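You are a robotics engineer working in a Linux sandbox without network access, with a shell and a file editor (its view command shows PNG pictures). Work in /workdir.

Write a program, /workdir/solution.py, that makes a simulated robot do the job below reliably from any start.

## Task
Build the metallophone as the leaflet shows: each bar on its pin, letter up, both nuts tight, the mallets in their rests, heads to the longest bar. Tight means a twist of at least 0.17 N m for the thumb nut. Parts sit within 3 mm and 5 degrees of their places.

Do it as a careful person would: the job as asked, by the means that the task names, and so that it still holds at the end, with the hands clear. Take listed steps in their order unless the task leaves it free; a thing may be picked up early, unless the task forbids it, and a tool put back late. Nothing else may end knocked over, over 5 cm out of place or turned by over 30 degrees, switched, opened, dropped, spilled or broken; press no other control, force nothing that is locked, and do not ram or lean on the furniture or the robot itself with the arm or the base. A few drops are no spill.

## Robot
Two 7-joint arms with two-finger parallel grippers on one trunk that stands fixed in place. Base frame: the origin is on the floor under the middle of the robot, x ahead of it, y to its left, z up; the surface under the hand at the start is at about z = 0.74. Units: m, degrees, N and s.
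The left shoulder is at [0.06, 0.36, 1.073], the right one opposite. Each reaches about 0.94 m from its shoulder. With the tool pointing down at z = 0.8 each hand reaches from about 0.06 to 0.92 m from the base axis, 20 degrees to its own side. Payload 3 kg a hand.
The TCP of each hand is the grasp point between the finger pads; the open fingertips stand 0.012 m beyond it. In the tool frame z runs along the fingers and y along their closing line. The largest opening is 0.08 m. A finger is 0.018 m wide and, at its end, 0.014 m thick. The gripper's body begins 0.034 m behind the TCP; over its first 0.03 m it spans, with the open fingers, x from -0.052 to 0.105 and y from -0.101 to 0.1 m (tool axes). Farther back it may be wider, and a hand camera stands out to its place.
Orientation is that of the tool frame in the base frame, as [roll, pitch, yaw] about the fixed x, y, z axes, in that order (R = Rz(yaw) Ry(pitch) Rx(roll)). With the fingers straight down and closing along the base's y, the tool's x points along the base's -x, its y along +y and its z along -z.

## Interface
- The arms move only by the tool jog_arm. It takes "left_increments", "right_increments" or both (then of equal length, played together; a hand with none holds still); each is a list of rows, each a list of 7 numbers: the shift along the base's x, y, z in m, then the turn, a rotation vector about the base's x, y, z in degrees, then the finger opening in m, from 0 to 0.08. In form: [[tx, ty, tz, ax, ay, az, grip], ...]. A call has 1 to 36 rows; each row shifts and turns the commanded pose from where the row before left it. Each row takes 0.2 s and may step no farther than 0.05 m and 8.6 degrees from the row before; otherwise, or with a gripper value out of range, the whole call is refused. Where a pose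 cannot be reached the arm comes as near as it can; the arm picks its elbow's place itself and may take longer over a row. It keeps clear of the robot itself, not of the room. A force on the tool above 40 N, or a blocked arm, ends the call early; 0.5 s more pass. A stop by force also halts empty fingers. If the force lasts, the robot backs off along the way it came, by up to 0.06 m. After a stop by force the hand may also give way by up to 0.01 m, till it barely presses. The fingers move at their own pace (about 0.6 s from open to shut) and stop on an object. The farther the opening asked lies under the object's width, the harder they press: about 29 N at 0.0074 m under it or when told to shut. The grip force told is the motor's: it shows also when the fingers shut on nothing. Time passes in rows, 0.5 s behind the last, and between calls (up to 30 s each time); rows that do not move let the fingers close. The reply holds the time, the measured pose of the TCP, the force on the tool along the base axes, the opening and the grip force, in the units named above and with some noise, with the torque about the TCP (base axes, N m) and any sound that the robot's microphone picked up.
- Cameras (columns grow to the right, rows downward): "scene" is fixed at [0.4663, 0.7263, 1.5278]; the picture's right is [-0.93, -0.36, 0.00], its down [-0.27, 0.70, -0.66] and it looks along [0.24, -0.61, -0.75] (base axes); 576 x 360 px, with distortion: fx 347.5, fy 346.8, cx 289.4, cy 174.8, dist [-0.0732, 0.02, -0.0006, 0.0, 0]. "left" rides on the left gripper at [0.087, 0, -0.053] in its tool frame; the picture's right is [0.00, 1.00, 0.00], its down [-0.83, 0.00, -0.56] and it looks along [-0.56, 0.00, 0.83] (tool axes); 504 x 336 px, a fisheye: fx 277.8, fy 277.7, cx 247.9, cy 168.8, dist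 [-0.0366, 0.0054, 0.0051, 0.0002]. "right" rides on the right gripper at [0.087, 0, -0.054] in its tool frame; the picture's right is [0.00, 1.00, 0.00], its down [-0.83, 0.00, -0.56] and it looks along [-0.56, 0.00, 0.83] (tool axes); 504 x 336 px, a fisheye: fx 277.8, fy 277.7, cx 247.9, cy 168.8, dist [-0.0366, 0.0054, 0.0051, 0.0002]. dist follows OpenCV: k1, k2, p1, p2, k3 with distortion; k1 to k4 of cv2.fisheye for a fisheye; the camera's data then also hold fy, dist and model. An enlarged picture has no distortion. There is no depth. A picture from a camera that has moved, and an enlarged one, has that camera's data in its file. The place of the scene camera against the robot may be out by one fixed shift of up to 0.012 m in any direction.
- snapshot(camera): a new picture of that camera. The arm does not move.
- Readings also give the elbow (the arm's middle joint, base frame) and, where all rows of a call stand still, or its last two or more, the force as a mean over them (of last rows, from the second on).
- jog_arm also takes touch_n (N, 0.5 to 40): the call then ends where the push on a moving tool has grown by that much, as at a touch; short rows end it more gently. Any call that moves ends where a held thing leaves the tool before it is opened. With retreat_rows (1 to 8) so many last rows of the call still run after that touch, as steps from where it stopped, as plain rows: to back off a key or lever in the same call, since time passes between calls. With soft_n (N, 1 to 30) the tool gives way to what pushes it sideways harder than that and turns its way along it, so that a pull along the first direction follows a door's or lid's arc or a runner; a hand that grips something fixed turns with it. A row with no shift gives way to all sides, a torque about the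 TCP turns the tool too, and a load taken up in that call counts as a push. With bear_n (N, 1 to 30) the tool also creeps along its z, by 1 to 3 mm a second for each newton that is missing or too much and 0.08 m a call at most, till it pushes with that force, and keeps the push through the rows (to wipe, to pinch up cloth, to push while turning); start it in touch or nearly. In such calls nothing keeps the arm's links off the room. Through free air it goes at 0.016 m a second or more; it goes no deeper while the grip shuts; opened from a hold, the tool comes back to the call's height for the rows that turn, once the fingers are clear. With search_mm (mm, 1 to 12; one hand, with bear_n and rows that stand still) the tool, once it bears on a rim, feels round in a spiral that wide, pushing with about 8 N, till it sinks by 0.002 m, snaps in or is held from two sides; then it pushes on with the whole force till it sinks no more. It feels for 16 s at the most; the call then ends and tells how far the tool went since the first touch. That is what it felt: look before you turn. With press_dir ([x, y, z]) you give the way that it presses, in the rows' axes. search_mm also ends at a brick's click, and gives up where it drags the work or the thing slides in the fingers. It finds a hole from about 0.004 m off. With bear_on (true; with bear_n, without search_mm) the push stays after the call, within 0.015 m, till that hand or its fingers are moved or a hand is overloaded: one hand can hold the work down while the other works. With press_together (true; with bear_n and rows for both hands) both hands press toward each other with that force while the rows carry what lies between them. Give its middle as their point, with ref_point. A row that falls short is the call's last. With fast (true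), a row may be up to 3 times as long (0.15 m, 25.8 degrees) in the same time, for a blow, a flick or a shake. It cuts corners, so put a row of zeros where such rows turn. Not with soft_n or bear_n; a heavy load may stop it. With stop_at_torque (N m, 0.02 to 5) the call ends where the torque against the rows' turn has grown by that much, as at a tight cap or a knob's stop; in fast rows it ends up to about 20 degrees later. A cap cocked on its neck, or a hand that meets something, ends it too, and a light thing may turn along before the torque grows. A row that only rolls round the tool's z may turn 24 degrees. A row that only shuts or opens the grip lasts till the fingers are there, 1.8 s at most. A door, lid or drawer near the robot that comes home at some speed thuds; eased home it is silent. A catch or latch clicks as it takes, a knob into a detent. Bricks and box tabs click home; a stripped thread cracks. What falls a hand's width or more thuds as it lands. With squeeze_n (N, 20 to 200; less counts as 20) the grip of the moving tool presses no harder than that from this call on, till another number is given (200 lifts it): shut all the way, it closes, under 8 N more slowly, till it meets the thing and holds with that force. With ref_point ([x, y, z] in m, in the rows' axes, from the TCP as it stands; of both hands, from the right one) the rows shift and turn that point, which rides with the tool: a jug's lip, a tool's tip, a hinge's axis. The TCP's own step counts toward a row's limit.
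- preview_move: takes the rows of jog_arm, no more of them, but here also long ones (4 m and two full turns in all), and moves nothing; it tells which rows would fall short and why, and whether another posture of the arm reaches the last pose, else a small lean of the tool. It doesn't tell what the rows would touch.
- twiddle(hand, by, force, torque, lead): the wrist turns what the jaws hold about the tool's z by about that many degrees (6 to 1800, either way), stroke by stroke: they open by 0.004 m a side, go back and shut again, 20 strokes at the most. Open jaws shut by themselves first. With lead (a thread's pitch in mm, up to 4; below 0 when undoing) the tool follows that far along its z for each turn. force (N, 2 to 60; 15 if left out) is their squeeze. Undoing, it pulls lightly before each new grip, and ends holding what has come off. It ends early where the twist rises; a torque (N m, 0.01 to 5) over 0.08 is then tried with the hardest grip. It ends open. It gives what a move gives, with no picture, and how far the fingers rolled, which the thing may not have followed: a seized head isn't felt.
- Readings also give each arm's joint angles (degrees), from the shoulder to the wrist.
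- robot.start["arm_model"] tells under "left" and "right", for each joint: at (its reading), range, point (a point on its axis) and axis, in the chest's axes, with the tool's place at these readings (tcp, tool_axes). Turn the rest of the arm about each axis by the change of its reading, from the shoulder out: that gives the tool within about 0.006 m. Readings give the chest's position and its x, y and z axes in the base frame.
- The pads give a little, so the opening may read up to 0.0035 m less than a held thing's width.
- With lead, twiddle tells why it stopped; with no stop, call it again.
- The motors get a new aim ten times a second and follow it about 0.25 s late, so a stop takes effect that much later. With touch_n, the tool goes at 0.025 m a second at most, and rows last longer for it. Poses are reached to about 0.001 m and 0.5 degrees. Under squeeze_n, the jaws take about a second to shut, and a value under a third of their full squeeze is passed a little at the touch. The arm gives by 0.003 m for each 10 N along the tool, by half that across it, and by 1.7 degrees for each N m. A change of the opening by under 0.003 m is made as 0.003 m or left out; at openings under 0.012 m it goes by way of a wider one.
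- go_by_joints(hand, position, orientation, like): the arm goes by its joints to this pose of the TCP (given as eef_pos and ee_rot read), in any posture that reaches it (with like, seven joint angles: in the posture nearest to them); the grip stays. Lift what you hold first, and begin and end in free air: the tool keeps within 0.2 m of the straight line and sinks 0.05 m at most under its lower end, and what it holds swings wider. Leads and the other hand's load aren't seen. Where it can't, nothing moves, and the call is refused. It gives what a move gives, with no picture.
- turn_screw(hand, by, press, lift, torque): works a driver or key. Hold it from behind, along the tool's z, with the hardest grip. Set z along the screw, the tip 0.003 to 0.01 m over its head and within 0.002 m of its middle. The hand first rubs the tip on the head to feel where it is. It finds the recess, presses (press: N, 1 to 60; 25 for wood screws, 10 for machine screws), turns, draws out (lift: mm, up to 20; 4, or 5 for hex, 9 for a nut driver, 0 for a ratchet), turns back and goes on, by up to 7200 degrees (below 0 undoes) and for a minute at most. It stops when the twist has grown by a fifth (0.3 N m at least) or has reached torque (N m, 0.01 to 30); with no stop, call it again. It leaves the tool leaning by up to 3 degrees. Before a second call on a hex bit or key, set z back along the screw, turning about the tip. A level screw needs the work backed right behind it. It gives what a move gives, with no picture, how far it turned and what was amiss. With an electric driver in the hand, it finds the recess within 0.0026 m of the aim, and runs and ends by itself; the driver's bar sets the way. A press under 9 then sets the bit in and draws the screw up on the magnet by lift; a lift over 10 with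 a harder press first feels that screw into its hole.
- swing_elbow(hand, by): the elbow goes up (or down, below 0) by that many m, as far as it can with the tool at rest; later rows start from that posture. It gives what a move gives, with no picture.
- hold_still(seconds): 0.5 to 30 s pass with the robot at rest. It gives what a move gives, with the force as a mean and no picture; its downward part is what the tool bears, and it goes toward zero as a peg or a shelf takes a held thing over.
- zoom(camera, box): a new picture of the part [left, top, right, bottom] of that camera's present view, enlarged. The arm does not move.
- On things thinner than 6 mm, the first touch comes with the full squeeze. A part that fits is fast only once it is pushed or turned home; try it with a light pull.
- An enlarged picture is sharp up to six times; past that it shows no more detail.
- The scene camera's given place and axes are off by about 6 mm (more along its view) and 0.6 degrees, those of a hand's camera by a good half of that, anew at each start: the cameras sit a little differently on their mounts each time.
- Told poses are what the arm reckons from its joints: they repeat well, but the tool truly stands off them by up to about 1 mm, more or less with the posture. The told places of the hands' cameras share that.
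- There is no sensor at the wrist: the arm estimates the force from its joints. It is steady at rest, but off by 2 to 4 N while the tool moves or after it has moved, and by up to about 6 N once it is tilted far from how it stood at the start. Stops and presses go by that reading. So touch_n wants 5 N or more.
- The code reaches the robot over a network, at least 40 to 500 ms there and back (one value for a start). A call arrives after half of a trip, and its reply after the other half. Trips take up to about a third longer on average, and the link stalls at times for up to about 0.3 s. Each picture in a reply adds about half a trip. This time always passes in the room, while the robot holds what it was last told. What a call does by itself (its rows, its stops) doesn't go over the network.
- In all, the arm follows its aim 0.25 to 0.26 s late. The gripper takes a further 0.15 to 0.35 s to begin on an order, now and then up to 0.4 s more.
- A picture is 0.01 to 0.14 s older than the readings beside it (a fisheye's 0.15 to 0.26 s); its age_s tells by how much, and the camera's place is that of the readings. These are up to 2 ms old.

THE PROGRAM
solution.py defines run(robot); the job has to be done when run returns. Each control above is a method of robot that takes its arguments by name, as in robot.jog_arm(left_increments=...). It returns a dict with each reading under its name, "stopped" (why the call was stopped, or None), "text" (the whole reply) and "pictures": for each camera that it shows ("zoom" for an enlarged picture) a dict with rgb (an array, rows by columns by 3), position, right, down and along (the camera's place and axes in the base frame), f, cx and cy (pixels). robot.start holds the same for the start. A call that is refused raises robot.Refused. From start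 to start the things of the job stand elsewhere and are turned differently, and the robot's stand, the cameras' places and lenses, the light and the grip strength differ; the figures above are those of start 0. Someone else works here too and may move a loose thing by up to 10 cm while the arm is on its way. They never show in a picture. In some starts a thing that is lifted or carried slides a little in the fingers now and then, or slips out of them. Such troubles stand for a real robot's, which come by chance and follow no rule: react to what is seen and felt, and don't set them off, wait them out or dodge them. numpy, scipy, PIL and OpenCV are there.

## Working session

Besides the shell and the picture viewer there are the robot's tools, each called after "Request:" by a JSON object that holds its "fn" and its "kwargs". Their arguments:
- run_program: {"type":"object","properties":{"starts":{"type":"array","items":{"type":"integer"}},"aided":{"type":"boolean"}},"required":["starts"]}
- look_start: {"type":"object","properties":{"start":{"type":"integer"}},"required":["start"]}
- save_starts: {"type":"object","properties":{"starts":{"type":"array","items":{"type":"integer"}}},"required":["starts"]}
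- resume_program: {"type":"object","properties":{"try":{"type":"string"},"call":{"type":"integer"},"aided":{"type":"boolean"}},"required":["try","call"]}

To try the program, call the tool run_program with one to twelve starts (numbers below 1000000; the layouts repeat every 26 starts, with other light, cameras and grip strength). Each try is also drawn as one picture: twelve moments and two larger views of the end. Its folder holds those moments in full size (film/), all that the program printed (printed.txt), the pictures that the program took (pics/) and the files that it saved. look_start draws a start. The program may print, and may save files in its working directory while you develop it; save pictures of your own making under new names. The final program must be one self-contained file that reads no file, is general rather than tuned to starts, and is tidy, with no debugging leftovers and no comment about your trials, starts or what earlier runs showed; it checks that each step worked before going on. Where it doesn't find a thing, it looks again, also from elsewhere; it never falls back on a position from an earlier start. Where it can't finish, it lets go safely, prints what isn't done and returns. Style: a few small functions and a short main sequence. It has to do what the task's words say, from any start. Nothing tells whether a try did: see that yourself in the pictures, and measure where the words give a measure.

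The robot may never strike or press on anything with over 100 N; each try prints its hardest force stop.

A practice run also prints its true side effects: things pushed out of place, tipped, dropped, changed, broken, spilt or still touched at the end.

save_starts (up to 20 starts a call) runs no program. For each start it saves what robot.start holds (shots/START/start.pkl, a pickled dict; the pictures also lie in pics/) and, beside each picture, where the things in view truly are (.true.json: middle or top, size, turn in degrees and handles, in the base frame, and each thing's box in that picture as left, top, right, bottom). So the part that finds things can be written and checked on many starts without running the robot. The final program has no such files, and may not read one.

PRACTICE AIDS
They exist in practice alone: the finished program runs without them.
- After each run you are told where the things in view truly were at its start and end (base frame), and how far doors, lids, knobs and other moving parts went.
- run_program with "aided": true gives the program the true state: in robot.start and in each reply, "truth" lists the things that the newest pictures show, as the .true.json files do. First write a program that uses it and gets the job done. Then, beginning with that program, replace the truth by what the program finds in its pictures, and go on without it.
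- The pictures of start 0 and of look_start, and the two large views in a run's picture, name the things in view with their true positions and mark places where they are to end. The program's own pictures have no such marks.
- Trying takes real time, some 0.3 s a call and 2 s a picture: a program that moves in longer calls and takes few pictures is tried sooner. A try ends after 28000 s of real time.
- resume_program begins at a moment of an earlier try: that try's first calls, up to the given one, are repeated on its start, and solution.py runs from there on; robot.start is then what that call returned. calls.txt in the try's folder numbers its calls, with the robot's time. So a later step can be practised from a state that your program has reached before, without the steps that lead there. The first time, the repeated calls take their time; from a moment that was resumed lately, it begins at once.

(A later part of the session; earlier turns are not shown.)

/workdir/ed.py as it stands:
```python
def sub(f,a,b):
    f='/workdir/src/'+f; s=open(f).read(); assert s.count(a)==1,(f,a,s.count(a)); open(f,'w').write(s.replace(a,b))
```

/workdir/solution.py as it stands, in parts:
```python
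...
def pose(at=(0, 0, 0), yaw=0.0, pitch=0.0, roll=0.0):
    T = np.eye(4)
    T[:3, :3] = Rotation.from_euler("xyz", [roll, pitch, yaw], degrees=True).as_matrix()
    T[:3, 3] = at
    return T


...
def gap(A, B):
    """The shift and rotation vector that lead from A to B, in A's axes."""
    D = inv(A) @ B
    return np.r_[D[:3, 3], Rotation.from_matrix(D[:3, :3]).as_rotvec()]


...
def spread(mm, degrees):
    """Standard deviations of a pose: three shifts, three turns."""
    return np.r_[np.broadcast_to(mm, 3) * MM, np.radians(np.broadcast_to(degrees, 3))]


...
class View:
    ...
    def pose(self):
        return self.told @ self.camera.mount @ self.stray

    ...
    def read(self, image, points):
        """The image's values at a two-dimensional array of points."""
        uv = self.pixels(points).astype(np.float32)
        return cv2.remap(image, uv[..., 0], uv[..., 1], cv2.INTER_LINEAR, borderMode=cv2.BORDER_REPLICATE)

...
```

```bash
cd /workdir && cat src/g_job.py
```

```text
# ---------------------------------------------------------------- choosing a grasp

PLAY = 0.0055   # how much wider than a part the fingers come down, and open to let go
LONG = ("rail", "strip")    # these go over both studs
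DROPS = dict(nut=0.0058, mallet=0.004)  # how far over its seat a nut's thread takes, and a rest's notch takes over


def crowding(T, opening, boxes):
    """How many points of a hand at T lie inside the boxes."""
    points = []
    for box, half in hand_boxes(T, opening):
        grid = np.meshgrid(*[np.linspace(-h, h, 2 + int(h / 0.004)) for h in half[:2]], [-half[2], 0.003 - half[2], 0])
        points.append(apply(box, np.stack(grid, -1).reshape(-1, 3)))
    points = np.vstack(points)
    return sum(np.all(np.abs(apply(inv(box), points)) < half, 1).sum() for box, half in boxes
               if np.linalg.norm(box[:3, 3] - T[:3, 3]) < np.linalg.norm(half) + 0.15)


def lowest_release(part, T, boxes):
    """How far over T the hand has to stay for its fingers to clear the boxes, shut and open."""
    for drop in np.linspace(0.013, 0, 27):
        if any(crowding(raised(T, drop - 0.001), part.width + more, boxes) for more in (0, PLAY)):
            break
    return drop


def grasps(part):
    """Ways to hold the part, as (cost, the hand's pose in the part's axes)."""
    line = pose_mm(0, WALL_Y, yaw=WALL_YAW) if part.kind == "frame" else np.eye(4)
    turns, leans = (part.turns, (0,)) if part.kind == "nut" else ((0, 180), (0, 12, 22, 30, -12, -22))
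    for (i, x), (j, tips), turn, lean in product(enumerate(part.holds), enumerate(part.tips), turns, leans):
        z = tips + 12 * np.cos(np.radians(lean)) + 7 * abs(np.sin(np.radians(lean)))
        cost = 14 * i + (abs(x) - part.holds[0]) ** 2 / 60 + 50 * j + max(lean, -1.5 * lean)
        cost += 60 * (part.kind in ("bar", "mallet") and turn != 0)     # the camera is to see the hole, or the head
        yield cost, line @ pose_mm(x, 0, z, yaw=turn, pitch=-lean)


def choose(bench, part, goals, failed=()):
    """The best (arm, grasp, goal) among the goals (cost, pose); hand poses that have failed come last."""
    here, options = settled(part.pose), []
    for arm, (cost, grasp) in product(bench.arms, grasps(part)):
        start = here @ grasp
        if arm.reaches(start) and arm.reaches(raised(start, 0.06)):
            cost += 100 * sum(np.linalg.norm(gap(start, T) / spread(8, 20)) < 1 for T in failed)
            cost += 30 * abs(start[1, 1]) * (part.kind == "nut")        # along a tray there is more room than across it
            for extra, goal in goals:
                if arm.reaches(goal @ grasp):
                    (a, wrist_a), (b, wrist_b) = arm.heading(start), arm.heading(goal @ grasp)
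                    options.append((cost + extra + abs(a - b) / 20 + max(wrist_a, wrist_b) / 50, arm, grasp, goal))
    if not options:
        raise Unfinished(f"the {part.name} is out of reach")
    floor = np.clip(here[2, 3] - 0.004 * (part.kind == "mallet"), TABLE - 0.002, TABLE + 0.0055)
    boxes = bench.solids(but=part) + bench.surroundings + [(pose((0.8, 0, floor - 0.5)), np.array([1, 1, 0.5]))]
    best = (np.inf,)
    for cost, arm, grasp, goal in sorted(options, key=lambda option: option[0]):
        if cost >= best[0]:
            break
        hits = (crowding(here @ grasp, part.width + PLAY, boxes + part.model.solids(here))
                + crowding(raised(goal @ grasp, 0.0125), part.width, boxes))
        best = min(best, (cost + 150 * np.log1p(hits), arm, grasp, goal), key=lambda option: option[0])
    log("choose", part.name, round(best[0]), best[1].side, best[2], best[3], best[1].joints)  #dev
    return best[1:]


# ---------------------------------------------------------------- handling a part

def focus(part, T, hand):
    """Where to look closely: at the part, between the fingers and the camera."""
    return T[:3, 3] if part.kind == "nut" else apply(hand, (0.04, 0, hand[:3, 2] @ (T - hand)[:3, 3]))


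def pick(bench, arm, part, grasp):
    """Looks at the part while coming down and grips it; gives its pose in the hand."""
    views = look_over(bench, arm, part, part.sights, 0.08)
    bench.use(arm)
    expected = settled(part.pose)
    for height, arm.opening, reaches, go in ((0.07, WIDE, (6, 20), arm.travel), (0.028, part.width + 0.03, (2, 6), arm.feel)):
        hand = settled(part.pose) @ grasp
        if not go(raised(hand, height)):
            raise Mishap("the hand didn't get there")
        latest = arm.look(focus(part, part.pose, hand), 0.12)
        views += latest
        if not (measure(bench, part, views, reaches, more=other_ways(part))
                and support(part.model, part.pose, latest, bench.solids(but=part)) > part.sure - 0.1):
            raise Mishap("it isn't where it was", part)
        if np.degrees(np.linalg.norm(gap(expected, part.pose)[3:])) > 12:
            raise Mishap("it lies otherwise than it seemed")
    if part.kind == "bar": log("letter", part.name, np.array([lettering(part, T, v) for v in views for T in (part.pose, part.pose @ pose(yaw=180))]))  #dev
    hand = settled(part.pose) @ grasp
    arm.grip(part.width + PLAY)
    arm.feel(hand, 0.005)
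    if arm.at[2, 3] > hand[2, 3] + 0.001:
        log("blocked", (gap(hand, arm.at) / spread(1, 1)).round(1), arm.force)  #dev
        if (inv(settled(part.pose)) @ arm.at)[2, 3] > (part.tips[-1] + 14) * MM:
            raise Mishap("the fingers met something", part)
        arm.move(raised(hand, arm.at[2, 3] + 0.001 - hand[2, 3]))
    arm.grip(0)
    log("gripped", arm.width, inv(arm.at) @ part.pose, (gap(hand, arm.at) / spread(1, 1)).round(1), arm.force)  #dev
    check_grip(arm, part)
    held, planned = inv(arm.at) @ part.pose, inv(grasp)
    return pose((held - planned)[:3, 3] * (1, 0, 1)) @ planned


def holds(arm, part):
    return abs(arm.width - part.width) < 0.004


def check_grip(arm, part):
    if not holds(arm, part):
        raise Mishap("it isn't in the fingers", part)


def check_hold(bench, arm, part, held):
    """Looks at the held part; gives its pose in the hand and the pictures."""
    check_grip(arm, part)
    part.pose = arm.at @ held
    views = arm.look(focus(part, part.pose, arm.at), 0.12)
    if not measure(bench, part, views, (2, 6, 14), HELD):
        raise Mishap("it has moved in the fingers", part)
    log("held", inv(arm.at) @ part.pose)  #dev
    return inv(arm.at) @ part.pose, views


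def anchor(bench, part, views):
    """The frame's pose as far as this part goes: bars go by the pin rail, and nuts by their stud."""
    if not measure(bench, bench.frame, views):
        raise Mishap("the frame isn't where it was", bench.frame)
    frame, rail = bench.frame.pose, bench.rail
    if part.kind == "bar" and measure(bench, rail, views, [1.4], [CLOSE]):
        return rail.pose @ inv(rail.seat)
    if part.kind == "nut":
        return find_stud(bench, part, views) @ inv(part.seat)
    return frame


def miss(part, goal):
    """How far off, sideways, the part would come down where it matters."""
    xs = {"rail": (-STUD_X, STUD_X), "strip": (-STUD_X, STUD_X), "mallet": (-50, 85), "nut": (0,)}.get(part.kind, (0, 35))
    points = np.outer(xs, (MM, 0, 0))
    return np.linalg.norm((apply(part.pose, points) - apply(goal, points))[:, :2], axis=1).max()


def comes_free(arm):
    """Lifts a nut and moves it to both sides; tells whether what lies beside it stays behind rather than comes along."""
    spots = np.dstack([*np.mgrid[16:46, -25:26], np.full((30, 51), -12)]) * MM

    def hues(view, hand):
        return view.read(view.tints[..., 0] - view.tints[..., 1], apply(hand, spots))

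    start, lifted, changes = arm.at, raised(arm.aim, 0.022), []
    before = hues(arm.look()[0], start)
    arm.move(lifted, 0.01)
    for aside in (-9, 9):
        arm.move(lifted @ pose_mm(0, aside), 0.01)
        view = arm.look()[0]
        changes.append([np.abs(hues(view, hand) - before).mean() for hand in (start, arm.at)])
    on_table, at_hand = np.mean(changes, 0)
    log("comes_free", np.array([on_table, at_hand]) * 100)  #dev
    return on_table < max(at_hand, 0.16)


def carry(arm, part, goal):
    start = arm.aim
    if part.kind != "nut":
        arm.move(raised(start, 0.02), 0.01)
    elif not comes_free(arm):
        set_down(arm, part, start)
        raise Unfinished("a thumb nut is stuck fast to its tray")
    check_grip(arm, part)
    if not arm.travel(goal):
        raise Mishap("the hand didn't get there", part)


def line_up(bench, arm, part, held, place):
    """Brings the held part over its seat by eye; gives its pose in the hand and the seat's pose."""
    for attempt in range(5):
        held, views = check_hold(bench, arm, part, held)
        goal = anchor(bench, part, views) @ place
        log("align", round(miss(part, goal) * 1000, 2), (gap(goal, part.pose) / spread(1, 1)).round(2))  #dev
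        if attempt and miss(part, goal) < (0.6 + 0.15 * attempt) * MM:
            break
        if attempt:
            arm.move(raised(arm.aim, 0.006))
        arm.move(raised(goal @ inv(held), part.hover))
    return held, goal


def insert(bench, arm, part, held, place):
    """Lowers the held part onto its seat, or as near over it as the fingers can go.

    The eye is least sure along its line of sight, so further attempts aim a little nearer and farther.
    """
    for attempt, nearer in enumerate((0, 1.3, -1.3, 0)):
        held, goal = line_up(bench, arm, part, held, place)
        hand = goal @ inv(held) @ pose_mm(nearer)
        arm.move(raised(hand, part.hover))
        drop = max(DROPS.get(part.kind, 0), lowest_release(part, hand, bench.solids(but=part)))
        if part.kind in LONG:
            arm.stir(raised(hand, 0.07 - place[2, 3]), (2 + 0.7 * attempt) * MM)
        if part.kind not in LONG or arm.at[2, 3] < hand[2, 3] + 0.073 - place[2, 3]:
            arm.feel(raised(hand, drop))
        after, _ = check_hold(bench, arm, part, held)
        log("lowered", round(drop * 1000, 1), (gap(goal, part.pose) / spread(1, 1)).round(2), arm.force)  #dev
        if part.pose[2, 3] < goal[2, 3] + drop + 0.003 and tilt_of(inv(held) @ after) < 3:
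            return
        held = after
        arm.move(raised(hand, part.hover + 0.012), 0.005)
    raise Mishap("it won't go onto its seat", part)


def set_down(arm, part, hand):
    """Lowers the held part till it stands, with the hand at about this pose."""
    arm.travel(raised(hand, 0.035))
    arm.feel(hand)
    let_go(arm, part)


def lay_down(bench, arm, part, held, goal):
    """Sets the held part down at the goal on the frame, with the fingertips just clear."""
    hand = goal @ inv(check_hold(bench, arm, part, held)[0])
    set_down(arm, part, raised(hand, lowest_release(part, hand, bench.solids(but=part))))


def let_go(arm, part):
    arm.grip(part.width + PLAY)
    arm.move(raised(arm.aim, 0.035), 0.01)


def hand_over(bench, giver, part, held):
    """Passes the held part face to face to the other hand, which so holds it the other way up; gives that hand and its hold."""
    taker = bench.arms[1 - bench.arms.index(giver)]
    taker.unwind()
    carry(giver, part, pose((0.62, 0, TABLE + 0.21), 180, roll=90 * giver.sign))
    grasp, middle = inv(check_hold(bench, giver, part, held)[0]), part.model.boxes[0][0]
    turned = part.pose @ middle @ pose(roll=180) @ inv(middle)
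    beside = grasp[0, 3] - np.copysign(0.027, grasp[0, 3]) if part.kind == "bar" else 0
    across = 90 * taker.sign * (part.kind == "nut")
    hand = turned @ pose((beside, 0, (part.tips[0] + 12) * MM), across - yaw_of(grasp))
    taker.opening = part.width + 0.02
    if taker.move(hand @ pose_mm(z=70)) and taker.feel(hand, 0.005):
        taker.grip(0)
    log("handed", taker.width, taker.at, taker.force, giver.force, taker.joints)  #dev
    keeps, leaves = (taker, giver) if holds(taker, part) else (giver, taker)
    leaves.grip(part.width + 0.02)
    leaves.move(leaves.aim @ pose_mm(z=70), 0.01)
    leaves.park()
    return keeps, inv(keeps.at) @ (turned if keeps is taker else part.pose)


def in_place(bench, part):
    """Whether the part lies on its seat; if so it goes with the frame from now on."""
    seat = bench.frame.pose @ part.seat
    part.pose = min((part.pose @ pose(yaw=turn) for turn in part.turns), key=lambda T: np.linalg.norm(gap(seat, T)[3:]))
    off = gap(seat, part.pose) / spread(1, 1)
    log("offset", part.name, off.round(2))  #dev
    angle = np.abs(off[3:5] if part.kind == "nut" else off[4:]).max()
    aside, above = dict(mallet=(1.8, 3), nut=(5, 8), strip=(5, 6)).get(part.kind, (5, 4))   # on pins and studs, a miss is a gross one
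    part.seated = np.hypot(*off[:2]) < aside and -7 < off[2] < above and angle < 4
    return part.seated


def recover(bench, arm, part, origin, mishap):
    """Puts back what the hand still holds, and looks for what has gone astray."""
    log("MISHAP", part.name, mishap)  #dev
    if arm.opening == 0 and arm.width > 0.003:
        part.pose = origin[0]
        arm.move(raised(arm.aim, 0.02), 0.01)
        set_down(arm, part, origin[1])
    else:
        if arm.opening == 0:
            part.pose = pose(arm.at[:3, 3])
        arm.move(raised(arm.aim, 0.04), 0.01)
    if mishap.lost:
        locate(bench, arm, mishap.lost)


# ---------------------------------------------------------------- the job

def bring_frame_near(bench):
    """Sets the frame between the trays, studs to the back, where both hands reach it."""
    frame = bench.frame
    if frame.pose is None:
        locate(bench, bench.arms[0], frame)
    ys = np.array([p.pose[1, 3] for p in bench.bars if p.pose is not None])
    goal = pose((0.68, (ys[ys > frame.pose[1, 3]].min() + ys[ys < frame.pose[1, 3]].max()) / 2, TABLE), -90)
    failed = []
    for _ in range(8):
        if np.linalg.norm(gap(goal, frame.pose) / spread(12, 4)) < 1:
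            return
        arm, grasp, _ = choose(bench, frame, [(0, goal)], failed)
        origin = frame.pose, frame.pose @ grasp
        try:
            held = pick(bench, arm, frame, grasp)
        except Mishap as mishap:
            failed.append(origin[1])
            recover(bench, arm, frame, origin, mishap)
            continue
        hand = goal @ inv(held)
        if arm.move(raised(arm.aim, 0.032), 0.01) and holds(arm, frame):    # if it slips, it is set down where it is
            arm.move(raised(hand, 0.032), 0.02)
        log("frame carried", arm.width)  #dev
        arm.move(raised(arm.aim, hand[2, 3] - arm.aim[2, 3]), 0.004, touch_n=16)
        frame.pose = arm.at @ held
        let_go(arm, frame)
        inspect(bench, arm, frame)
    raise Unfinished("the frame can't be brought within reach")


def turn_over(bench, part, failed):
    """Lays a part that is face down on its rest, the other way up."""
    arm, grasp, _ = choose(bench, part, [(0, settled(part.pose))], failed)
    origin = part.pose, settled(part.pose) @ grasp
    try:
        held = pick(bench, arm, part, grasp)
        origin = part.pose, arm.at
        arm, held = hand_over(bench, arm, part, held)
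        goal = min((bench.frame.pose @ part.rest @ pose(yaw=turn) for turn in (0, 180)), key=lambda T: arm.heading(T @ inv(held))[1])
        origin = goal, goal @ inv(held)
        if not arm.travel(raised(origin[1], 0.035)):
            raise Mishap("the hand didn't get there", part)
        lay_down(bench, arm, part, held, goal)
        part.pose = goal
    except Mishap as mishap:
        failed.append(origin[1])
        recover(bench, arm, part, origin, mishap)


def install(bench, part):
    """Brings a part onto its seat, by way of its rest where it has to change hands.

    Nothing stops a mallet lengthwise, so a hand that has missed that way aims off by as much the next time.
    """
    failed, aim_off = [], dict.fromkeys(bench.arms, 0.0)
    for _ in range(10):
        if part.pose is None:
            locate(bench, bench.arms[0], part)
        if not (part.face_up or shows_face(bench, part)):
            turn_over(bench, part, failed)
            continue
        frame, part.face_up = bench.frame.pose, True
        places = [(0, part.seat)] + [(45, part.rest)] * int(np.linalg.norm((frame @ part.rest - part.pose)[:2, 3]) > 0.03)
        arm, grasp, goal = choose(bench, part, [(cost, frame @ T @ pose(yaw=turn)) for cost, T in places for turn in part.turns], failed)
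        place, origin = inv(frame) @ goal, (part.pose, settled(part.pose) @ grasp)
        try:
            held = pick(bench, arm, part, grasp)
            origin = part.pose, arm.at
            if np.allclose(place[:3, 3], part.seat[:3, 3]):
                carry(arm, part, raised(goal @ inv(held), part.hover + (0.04 if part.kind in LONG else 0.014)))
                insert(bench, arm, part, held, place @ pose((aim_off[arm], 0, 0)))
                if part.kind == "nut":
                    arm.twiddle(900)
                let_go(arm, part)
            else:
                carry(arm, part, raised(goal @ inv(held), 0.035))
                lay_down(bench, arm, part, held, goal)
            part.pose = bench.frame.pose @ place
            inspect(bench, arm, part)
            if in_place(bench, part):
                return
            if part.kind == "mallet":
                aim_off[arm] -= 0.7 * np.clip(gap(bench.frame.pose @ part.seat, part.pose)[0], -3 * MM, 3 * MM)
        except Mishap as mishap:
            failed.append(origin[1])
            recover(bench, arm, part, origin, mishap)
    raise Unfinished(f"the {part.name} isn't in its place")


def stands_twist(arm, nut):
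    """Turns the nut on by small steps in the hardest grip, till the readings show it tight or its corners force the fingers apart."""
    arm.grip(nut.width + PLAY)
    idle = np.mean([arm.turn(-1) for _ in range(8)])
    arm.grip(0)
    twists, widths = [0.0] * 4, []
    for _ in range(24):
        twists.append(arm.turn(-2) - idle)
        widths.append(arm.width)
        if np.mean(twists[-4:]) > TWIST or arm.width > min(widths) + 0.0007:
            log("idle", round(idle, 2))  #dev
            log("twists", np.array(twists[4:]), [round(w * 1000, 1) for w in widths])  #dev
            return True
    log("twists NOT", np.array(twists[4:]), [round(w * 1000, 1) for w in widths])  #dev
    return False


def tighten(bench, nut):
    """Runs a nut that is on its thread down onto the strip; one that doesn't look quite down has to stand the twist twice."""
    stood = 0
    for _ in range(6):
        arm = min(bench.arms, key=lambda a: np.linalg.norm(a.shoulder - nut.pose[:3, 3]))
        bench.use(arm).opening = nut.width + 2 * PLAY
        hand = pose((*nut.pose[:2, 3], (bench.frame.pose @ nut.seat)[2, 3] + 0.018), arm.easy_yaw(nut.pose) + 20)
        arm.travel(raised(hand, 0.02))
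        arm.feel(hand)
        if not arm.twiddle(1080):
            arm.move(raised(hand, -0.002))
            arm.twiddle(900)
        arm.move(raised(hand, -0.002))
        stood = stood + 1 if stands_twist(arm, nut) else 0
        let_go(arm, nut)
        inspect(bench, arm, nut)
        if not in_place(bench, nut):
            install(bench, nut)
        elif stood > (gap(bench.frame.pose @ nut.seat, nut.pose)[2] > 0.002):
            return
    raise Unfinished("a thumb nut isn't tight")


def fit_all(bench, parts):
    """Installs the parts in their order, and looks them over again, as one may have upset another."""
    for _ in range(3):
        for part in parts:
            if not part.seated:
                install(bench, part)
        for part in parts[:-1]:
            inspect(bench, bench.arms[0], part)
            in_place(bench, part)
        if all(part.seated for part in parts):
            return
    raise Unfinished("parts keep coming out of place")


def clear_hands(bench):
    for arm in bench.arms:
        if arm.opening == 0:
            arm.feel(raised(arm.aim, TABLE + 0.012 - arm.aim[2, 3]))
            arm.grip(arm.width + PLAY)
            arm.move(raised(arm.aim, 0.035), 0.01)
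        arm.park()


def run(robot):
    bench = Bench(robot)
    try:
        survey(bench)
        bring_frame_near(bench)
        install(bench, bench.rail)
        fit_all(bench, bench.bars)
        install(bench, bench.strip)
        for nut in bench.nuts:
            install(bench, nut)
            tighten(bench, nut)
        fit_all(bench, bench.mallets)
        print("The metallophone is built.")
    except (Unfinished, robot.Refused) as reason:
        print(f"Not done: {reason}. Not in place:", ", ".join(part.name for part in bench.parts if not part.seated) or "nothing")
    clear_hands(bench)
```

```bash
cd /workdir && cat src/z_dev.py; cat summ.sh res.sh ed.py; ls runs | tail -40; ls tmp | head -100
```

```text
import os, pickle, time
_D = dict(t=0, n=0, k=0, truth=[], t0=time.time())
def _fmt(a):
    if isinstance(a, np.ndarray) and a.shape == (4, 4):
        e = Rotation.from_matrix(a[:3, :3]).as_euler("xyz", degrees=True)
        return "[%.1f %.1f %.1f|%.1f %.1f %.1f]" % (*(a[:3, 3] * 1000), *e)
    if isinstance(a, np.ndarray): return "(" + " ".join("%g" % round(float(v), 2) for v in a.ravel()) + ")"
    if isinstance(a, list): return "[" + " ".join(map(_fmt, a)) + "]"
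    return str(a)
def log(*a):
    with open("log.txt", "a") as f: f.write("%d t%.0f " % (_D["n"], _D["t"]) + " ".join(map(_fmt, a)) + "\n")
def dbg_err(part, T):
    c = apply(T, (0, 0, dict(bar=3, frame=44.5, rail=16.5, strip=5, nut=6.5, mallet=0)[part.kind] * MM))
    near = [t for t in _D["truth"] if part.kind in t["name"] and "tray" not in t["name"] and (part.kind != "bar" or part.name.split()[0] in t["name"])]
    if not near: return ""
    t = min(near, key=lambda t: np.linalg.norm(c - t["centre"]))
    return "err " + _fmt(((c - t["centre"]) * 1000).round(1)) + " tilt %s" % t.get("tilt")
def dbg_fit(part, views, T, guess, sure, hiders):
    _D["k"] += 1
    log("  fit#%d" % _D["k"], part.name, round(sure, 2), T, "d", (gap(guess, T) / spread(1, 1)).round(1), dbg_err(part, T))
    ims = []
    for v in views[-2:]:
        im = np.ascontiguousarray(v.lens["rgb"][..., ::-1]).copy()
        pl, out, off, cl, px = find_edges(v, part.model, T, 0.0015, hiders)
        for p, o, c, x in zip(v.pixels(pl), off, cl, px):
            cv2.circle(im, tuple(int(q) for q in np.round(p * 16)), 12, (0, 255, 0) if abs(o) < 2.5e-4 + .6 * x and c > .3 else (255, 0, 255), -1, cv2.LINE_AA, 4)
        ims.append(cv2.copyMakeBorder(im, 0, max(0, 504 - im.shape[0]), 0, max(0, 504 - im.shape[1]), 0)[:504, :504])
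    cv2.imwrite("fit%03d.jpg" % _D["k"], np.hstack(ims))
    if _D["truth"]:
        pickle.dump(dict(name=part.name, T=T, guess=guess, hiders=hiders, truth=_D["truth"], views=[({**v.lens, "rgb": cv2.imencode(".png", v.lens["rgb"])[1]}, v.camera.mount, v.camera.cast, v.hand) for v in views]), open("fit%03d.pkl" % _D["k"], "wb"))
class _Spy:
    def __init__(s, r): s.r = r; s.start = r.start; s.Refused = r.Refused
    def __getattr__(s, name):
        def call(**k):
            out = getattr(s.r, name)(**k); _D["n"] += 1; _D["t"] = out.get("time_s", _D["t"])
            if name == "snapshot" and out.get("truth"): _D["truth"] = out["truth"]
            if out.get("stopped"): log("STOP", name, out["stopped"][:90 if "as much as was asked" in out["stopped"] else 300])
            rest = [l for l in out.get("text", "").split("\n") if not l.startswith(("stops so far", "chest", "left_", "right_", "time_s", "left joints", "right joints", "stopped", "truth")) and l.strip()]
            if rest and name not in ("snapshot", "zoom"): log("TEXT", name, " / ".join(rest)[:500])
            return out
        return call
def dbg_checkpoint(bench, **more):
    state = dict(n=_D["n"], k=_D["k"], more=more, surroundings=bench.surroundings, parts=[(p.pose, p.seated) for p in [bench.frame] + bench.parts],
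                 arms=[{**{k: v for k, v in vars(a).items() if k not in ("robot", "camera")}, "cam": vars(a.camera)} for a in bench.arms])
    pickle.dump(state, open("ck%d.pkl" % _D["n"], "wb")); log("CHECKPOINT", _D["n"])
def dbg_restore(robot, path):
    import types
    state = pickle.load(open(path, "rb"))
    bench = _Bench(types.SimpleNamespace(start=pickle.load(open("/workdir/shots/0/start.pkl", "rb"))))
    for a, d in zip(bench.arms, state["arms"]):
        vars(a.camera).update(d.pop("cam")); vars(a).update(d); a.robot = _Spy(robot)
    for p, (p.pose, p.seated) in zip([bench.frame] + bench.parts, state["parts"]): pass
    bench.surroundings = state["surroundings"]; _D.update(n=state["n"], k=state["k"], more=state["more"])
    return bench
_Bench, _run, _install = Bench, run, install
def install(bench, part):
    if part.seated and "RESUME" in globals(): return
    log("=====", part.name); dbg_checkpoint(bench); _install(bench, part)
_tighten = tighten
def tighten(bench, nut):
    if "RESUME" in globals() and any(p.seated for p in bench.parts[bench.parts.index(nut) + 1:]): return
    _tighten(bench, nut)
_fit_all = fit_all
def fit_all(bench, parts):
    if "RESUME" in globals() and all(p.seated for p in parts): return
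    _fit_all(bench, parts)
def run(robot):
    global Bench, survey, bring_frame_near
    if "RESUME" in globals():
        Bench = lambda r: dbg_restore(r, RESUME); survey = bring_frame_near = lambda b: None
    else: Bench = lambda r: _Bench(_Spy(r))
    _run(robot); log("END real", round(time.time() - _D["t0"]))
# usage: sh summ.sh RUN  -> the notable lines of each log
for d in /workdir/runs/$1_*; do echo "## $(basename $d) $(tail -1 $d/log.txt | cut -c1-60) | $(tail -1 $d/printed.txt | cut -c1-100)"; grep -E "MISHAP|left the tool|sound|thud|crack|click|above 40|blocked arm|fell short|falls short" $d/log.txt | cut -c1-150 | head -${2:-12}; done
# usage: sh res.sh run ck  -> solution.py that resumes from that checkpoint
cd /workdir; sh mk.sh; echo "RESUME='$(ls -d /workdir/runs/$1_* /workdir/runs/$1 2>/dev/null | head -1)/ck$2.pkl'" >> solution.py; [ -n "$3" ] && cat $3 >> solution.py; true
def sub(f,a,b):
    f='/workdir/src/'+f; s=open(f).read(); assert s.count(a)==1,(f,a,s.count(a)); open(f,'w').write(s.replace(a,b))
041_start36
041_start43
042_start36
043_start30
044_start1
044_start12
044_start14
044_start2
044_start20
044_start22
044_start24
044_start25
044_start27
044_start3
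044_start6
044_start8
045_start44
045_start45
045_start46
045_start47
045_start48
045_start49
045_start50
045_start51
045_start52
045_start53
045_start54
045_start55
046_start1
046_start12
046_start14
046_start2
046_start20
046_start22
046_start24
046_start25
046_start3
046_start50
046_start6
046_start8
a.png
b.png
c.png
c1.py
c2.py
c2_0.pkl
c2_0.txt
c2_1.pkl
c2_1.txt
c3.py
c3_0.pkl
c3_0.txt
c3_1.pkl
c4.py
c5.py
c6.py
cal19.npy
cal_041_start26.pkl
cal_041_start27.pkl
cal_041_start28.pkl
cal_041_start29.pkl
cal_041_start30.pkl
cal_041_start31.pkl
cal_041_start32.pkl
cal_041_start33.pkl
cal_041_start34.pkl
cal_041_start35.pkl
cal_041_start36.pkl
cal_041_start43.pkl
cal_044_start1.pkl
cal_044_start12.pkl
cal_044_start14.pkl
cal_044_start2.pkl
cal_044_start20.pkl
cal_044_start22.pkl
cal_044_start24.pkl
cal_044_start25.pkl
cal_044_start27.pkl
cal_044_start3.pkl
cal_044_start6.pkl
cal_044_start8.pkl
cal_045_start44.pkl
cal_045_start45.pkl
cal_045_start46.pkl
cal_045_start47.pkl
cal_045_start48.pkl
cal_045_start49.pkl
cal_045_start50.pkl
cal_045_start51.pkl
cal_045_start52.pkl
cal_045_start53.pkl
cal_045_start54.pkl
cal_045_start55.pkl
cols.pkl
dims.pkl
e.py
e1.py
ex_flip.py
ex_nut.py
ex_stress.py
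exp_drift.py
exp_m.py
exp_n.py
exp_tw.py
m.png
s134.png
s136.png
sc0.png
sc18.png
sc9.png
sol_013.py
src_025
src_038
src_041
src_045
t1.py
v.py
x.py
x1.py
x2.py
x3.py
```

```bash
cd /workdir && cp -r src tmp/src_046 && python3 - <<'E'
from ed import sub
sub('g_job.py','''            cost += 100 * sum(np.linalg.norm(gap(start, T) / spread(8, 20)) < 1 for T in failed)
''','''            cost += 100 * sum(sameness(start, T) for T in failed)
''')
sub('g_job.py','''def choose(bench, part, goals, failed=()):''','''def sameness(A, B):
    """How nearly two poses of a hand put its fingers in the same places (0 to 1)."""
    return max(1 / (1 + np.sum((gap(A @ pose(yaw=turn), B) / spread(8, 30)) ** 2)) for turn in (0, 180))


def choose(bench, part, goals, failed=()):''')
E
cat > final.sh <<'E'
cd /workdir; cat src/[a-y]_*.py | grep -v '#dev$' > solution.py; python3 -m pyflakes solution.py 2>/dev/null; python3 -c "import ast;ast.parse(open('solution.py').read())"
E
sh final.sh; wc solution.py; awk 'length>120{print FILENAME": "FNR": "length}' solution.py | wc -l; awk 'length>120{print FNR": "$0}' solution.py; python3 -m pyflakes --version
```

```text
 1384  8695 65323 solution.py
34
292:         self.sure = 0.4 if self.kind in ("frame", "strip") else 0.5     # the least support of a true fit; their edges are faint
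298:     parts = [Part("pin rail", draw_rail(), 18, (-6, 0.5), (19, -19, 57, -57, 95, -95), pose_mm(0, STUD_Y, 34), on_rests, 61,
304:     parts.append(Part("keeper strip", draw_strip(), 18, (-6, 0.5, 4), (0, -30, 30, -60, 60), pose_mm(0, STUD_Y, 67), on_rests, 28,
307:         parts.append(Part("thumb nut", draw_nut(), 24.5, (3.2, 8.5), (0,), pose_mm(x, STUD_Y, 77), pose_mm(120, -65, 10), 22,
322: GLOSS = dict(brass=[(0.03, -0.75, 5.25), (0.0, -0.04, 5.7)], walnut=[(0.19, -0.13, 3.85)])    # where they mirror the light
452:     The guesses may be out by `reach` (mm). The arm strays the more, the more its pose differs from that of the last view.
454:     strays = [STRAY * np.clip(np.linalg.norm(gap(view.told, views[-1].told) / spread(150, 45)), 0.01, 1) for view in views]
614:         return [pose(start[:3, 3] + s * way, yaws[0] + s * turn) @ twist(np.r_[0, 0, 0, leans[0] + s * (leans[1] - leans[0])])
641:             stops = ends[:1] * int(self.aim[2, 3] < TRAVEL - 0.005) + stops + ends[1:] * int(goal[2, 3] < TRAVEL - 0.005)
649:         """Takes up the first posture again once the upper arm has crept round, which would bring the shoulder to its stop."""
653:                 self.note(self.robot.go_by_joints(hand=self.side, position=self.home[:3, 3].tolist(), orientation=[180, 0, 180],
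751:     """The fit that the views bear out best, and its support, from starts (guess, slack, reach); the first have a small lead."""
759:     """More starts for a fit: the frame may face the other way, a long part lie farther along its line, a nut lean on a rim."""
765:     return [(middle @ pose(yaw=way, pitch=22) @ pose_mm(z=-6.5, yaw=-way), spread(8, (8, 8, 5)), 9) for way in range(0, 360, 45)]
786:     starts = [(seat @ pose_mm(x, y), spread((1.5, 1.5, 0.05), 0.01), 1.4) for x, y in product((0, -1.7, 1.7, -3.4, 3.4), repeat=2)]
799:     """Where the part may lie in the views, about one of `lifts` (mm) higher than on a tray: (merit, pose), the best first.
804:     heights = [TABLE] if part is bench.frame else TABLE + (np.array(lifts) + {"nut": 5, "mallet": 16}.get(part.kind, 11)) * MM
811:         steepest = sorted(views, key=lambda v: -unit(v.eye - guess[:3, 3])[2] - v.shows(guess[:3, 3], 30))[:min(len(lifts), 2)]
853:         poses = fit([(p.model, settled(p.pose), spread(8, (0.2, 0.2, 3))) for p in bars], views, reach, camera=arm.camera)
881:     bench.surroundings = [(pose((1.3, y, TABLE)), np.array([0.49, 0.5, 0.15])) for y in (min(ys) - 0.535, max(ys) + 0.535)]
889:                 + abs(a.heading(T)[0] - a.heading(a.aim)[0]), i, a) for i, T in enumerate(places) for a in bench.arms if a.reaches(T)]
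913:     """Looks for a part that has gone astray: round its last place, and all over the table till the find is a clear one."""
940:         up, down = (best_fit(draw_nut(way), [(part.pose, LOOSE, 2)], views, bench.solids(but=part))[1] for way in (False, True))
1029:     for height, arm.opening, reaches, go in ((0.07, WIDE, (6, 20), arm.travel), (0.028, part.width + 0.03, (2, 6), arm.feel)):
1086:     xs = {"rail": (-STUD_X, STUD_X), "strip": (-STUD_X, STUD_X), "mallet": (-50, 85), "nut": (0,)}.get(part.kind, (0, 35))
1092:     """Lifts a nut and moves it to both sides; tells whether what lies beside it stays behind rather than comes along."""
1175:     """Passes the held part face to face to the other hand, which so holds it the other way up; gives that hand and its hold."""
1200:     aside, above = dict(mallet=(1.8, 3), nut=(5, 8), strip=(5, 6)).get(part.kind, (5, 4))   # on pins and studs, a miss is a gross one
1258:         goal = min((bench.frame.pose @ part.rest @ pose(yaw=turn) for turn in (0, 180)), key=lambda T: arm.heading(T @ inv(held))[1])
1282:         places = [(0, part.seat)] + [(45, part.rest)] * int(np.linalg.norm((frame @ part.rest - part.pose)[:2, 3]) > 0.03)
1283:         arm, grasp, goal = choose(bench, part, [(cost, frame @ T @ pose(yaw=turn)) for cost, T in places for turn in part.turns], failed)
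1310:     """Turns the nut on by small steps in the hardest grip, till the readings show it tight or its corners force the fingers apart."""
1324:     """Runs a nut that is on its thread down onto the strip; one that doesn't look quite down has to stand the twist twice."""
1383:         print(f"Not done: {reason}. Not in place:", ", ".join(part.name for part in bench.parts if not part.seated) or "nothing")
python3.13: No module named pyflakes
```

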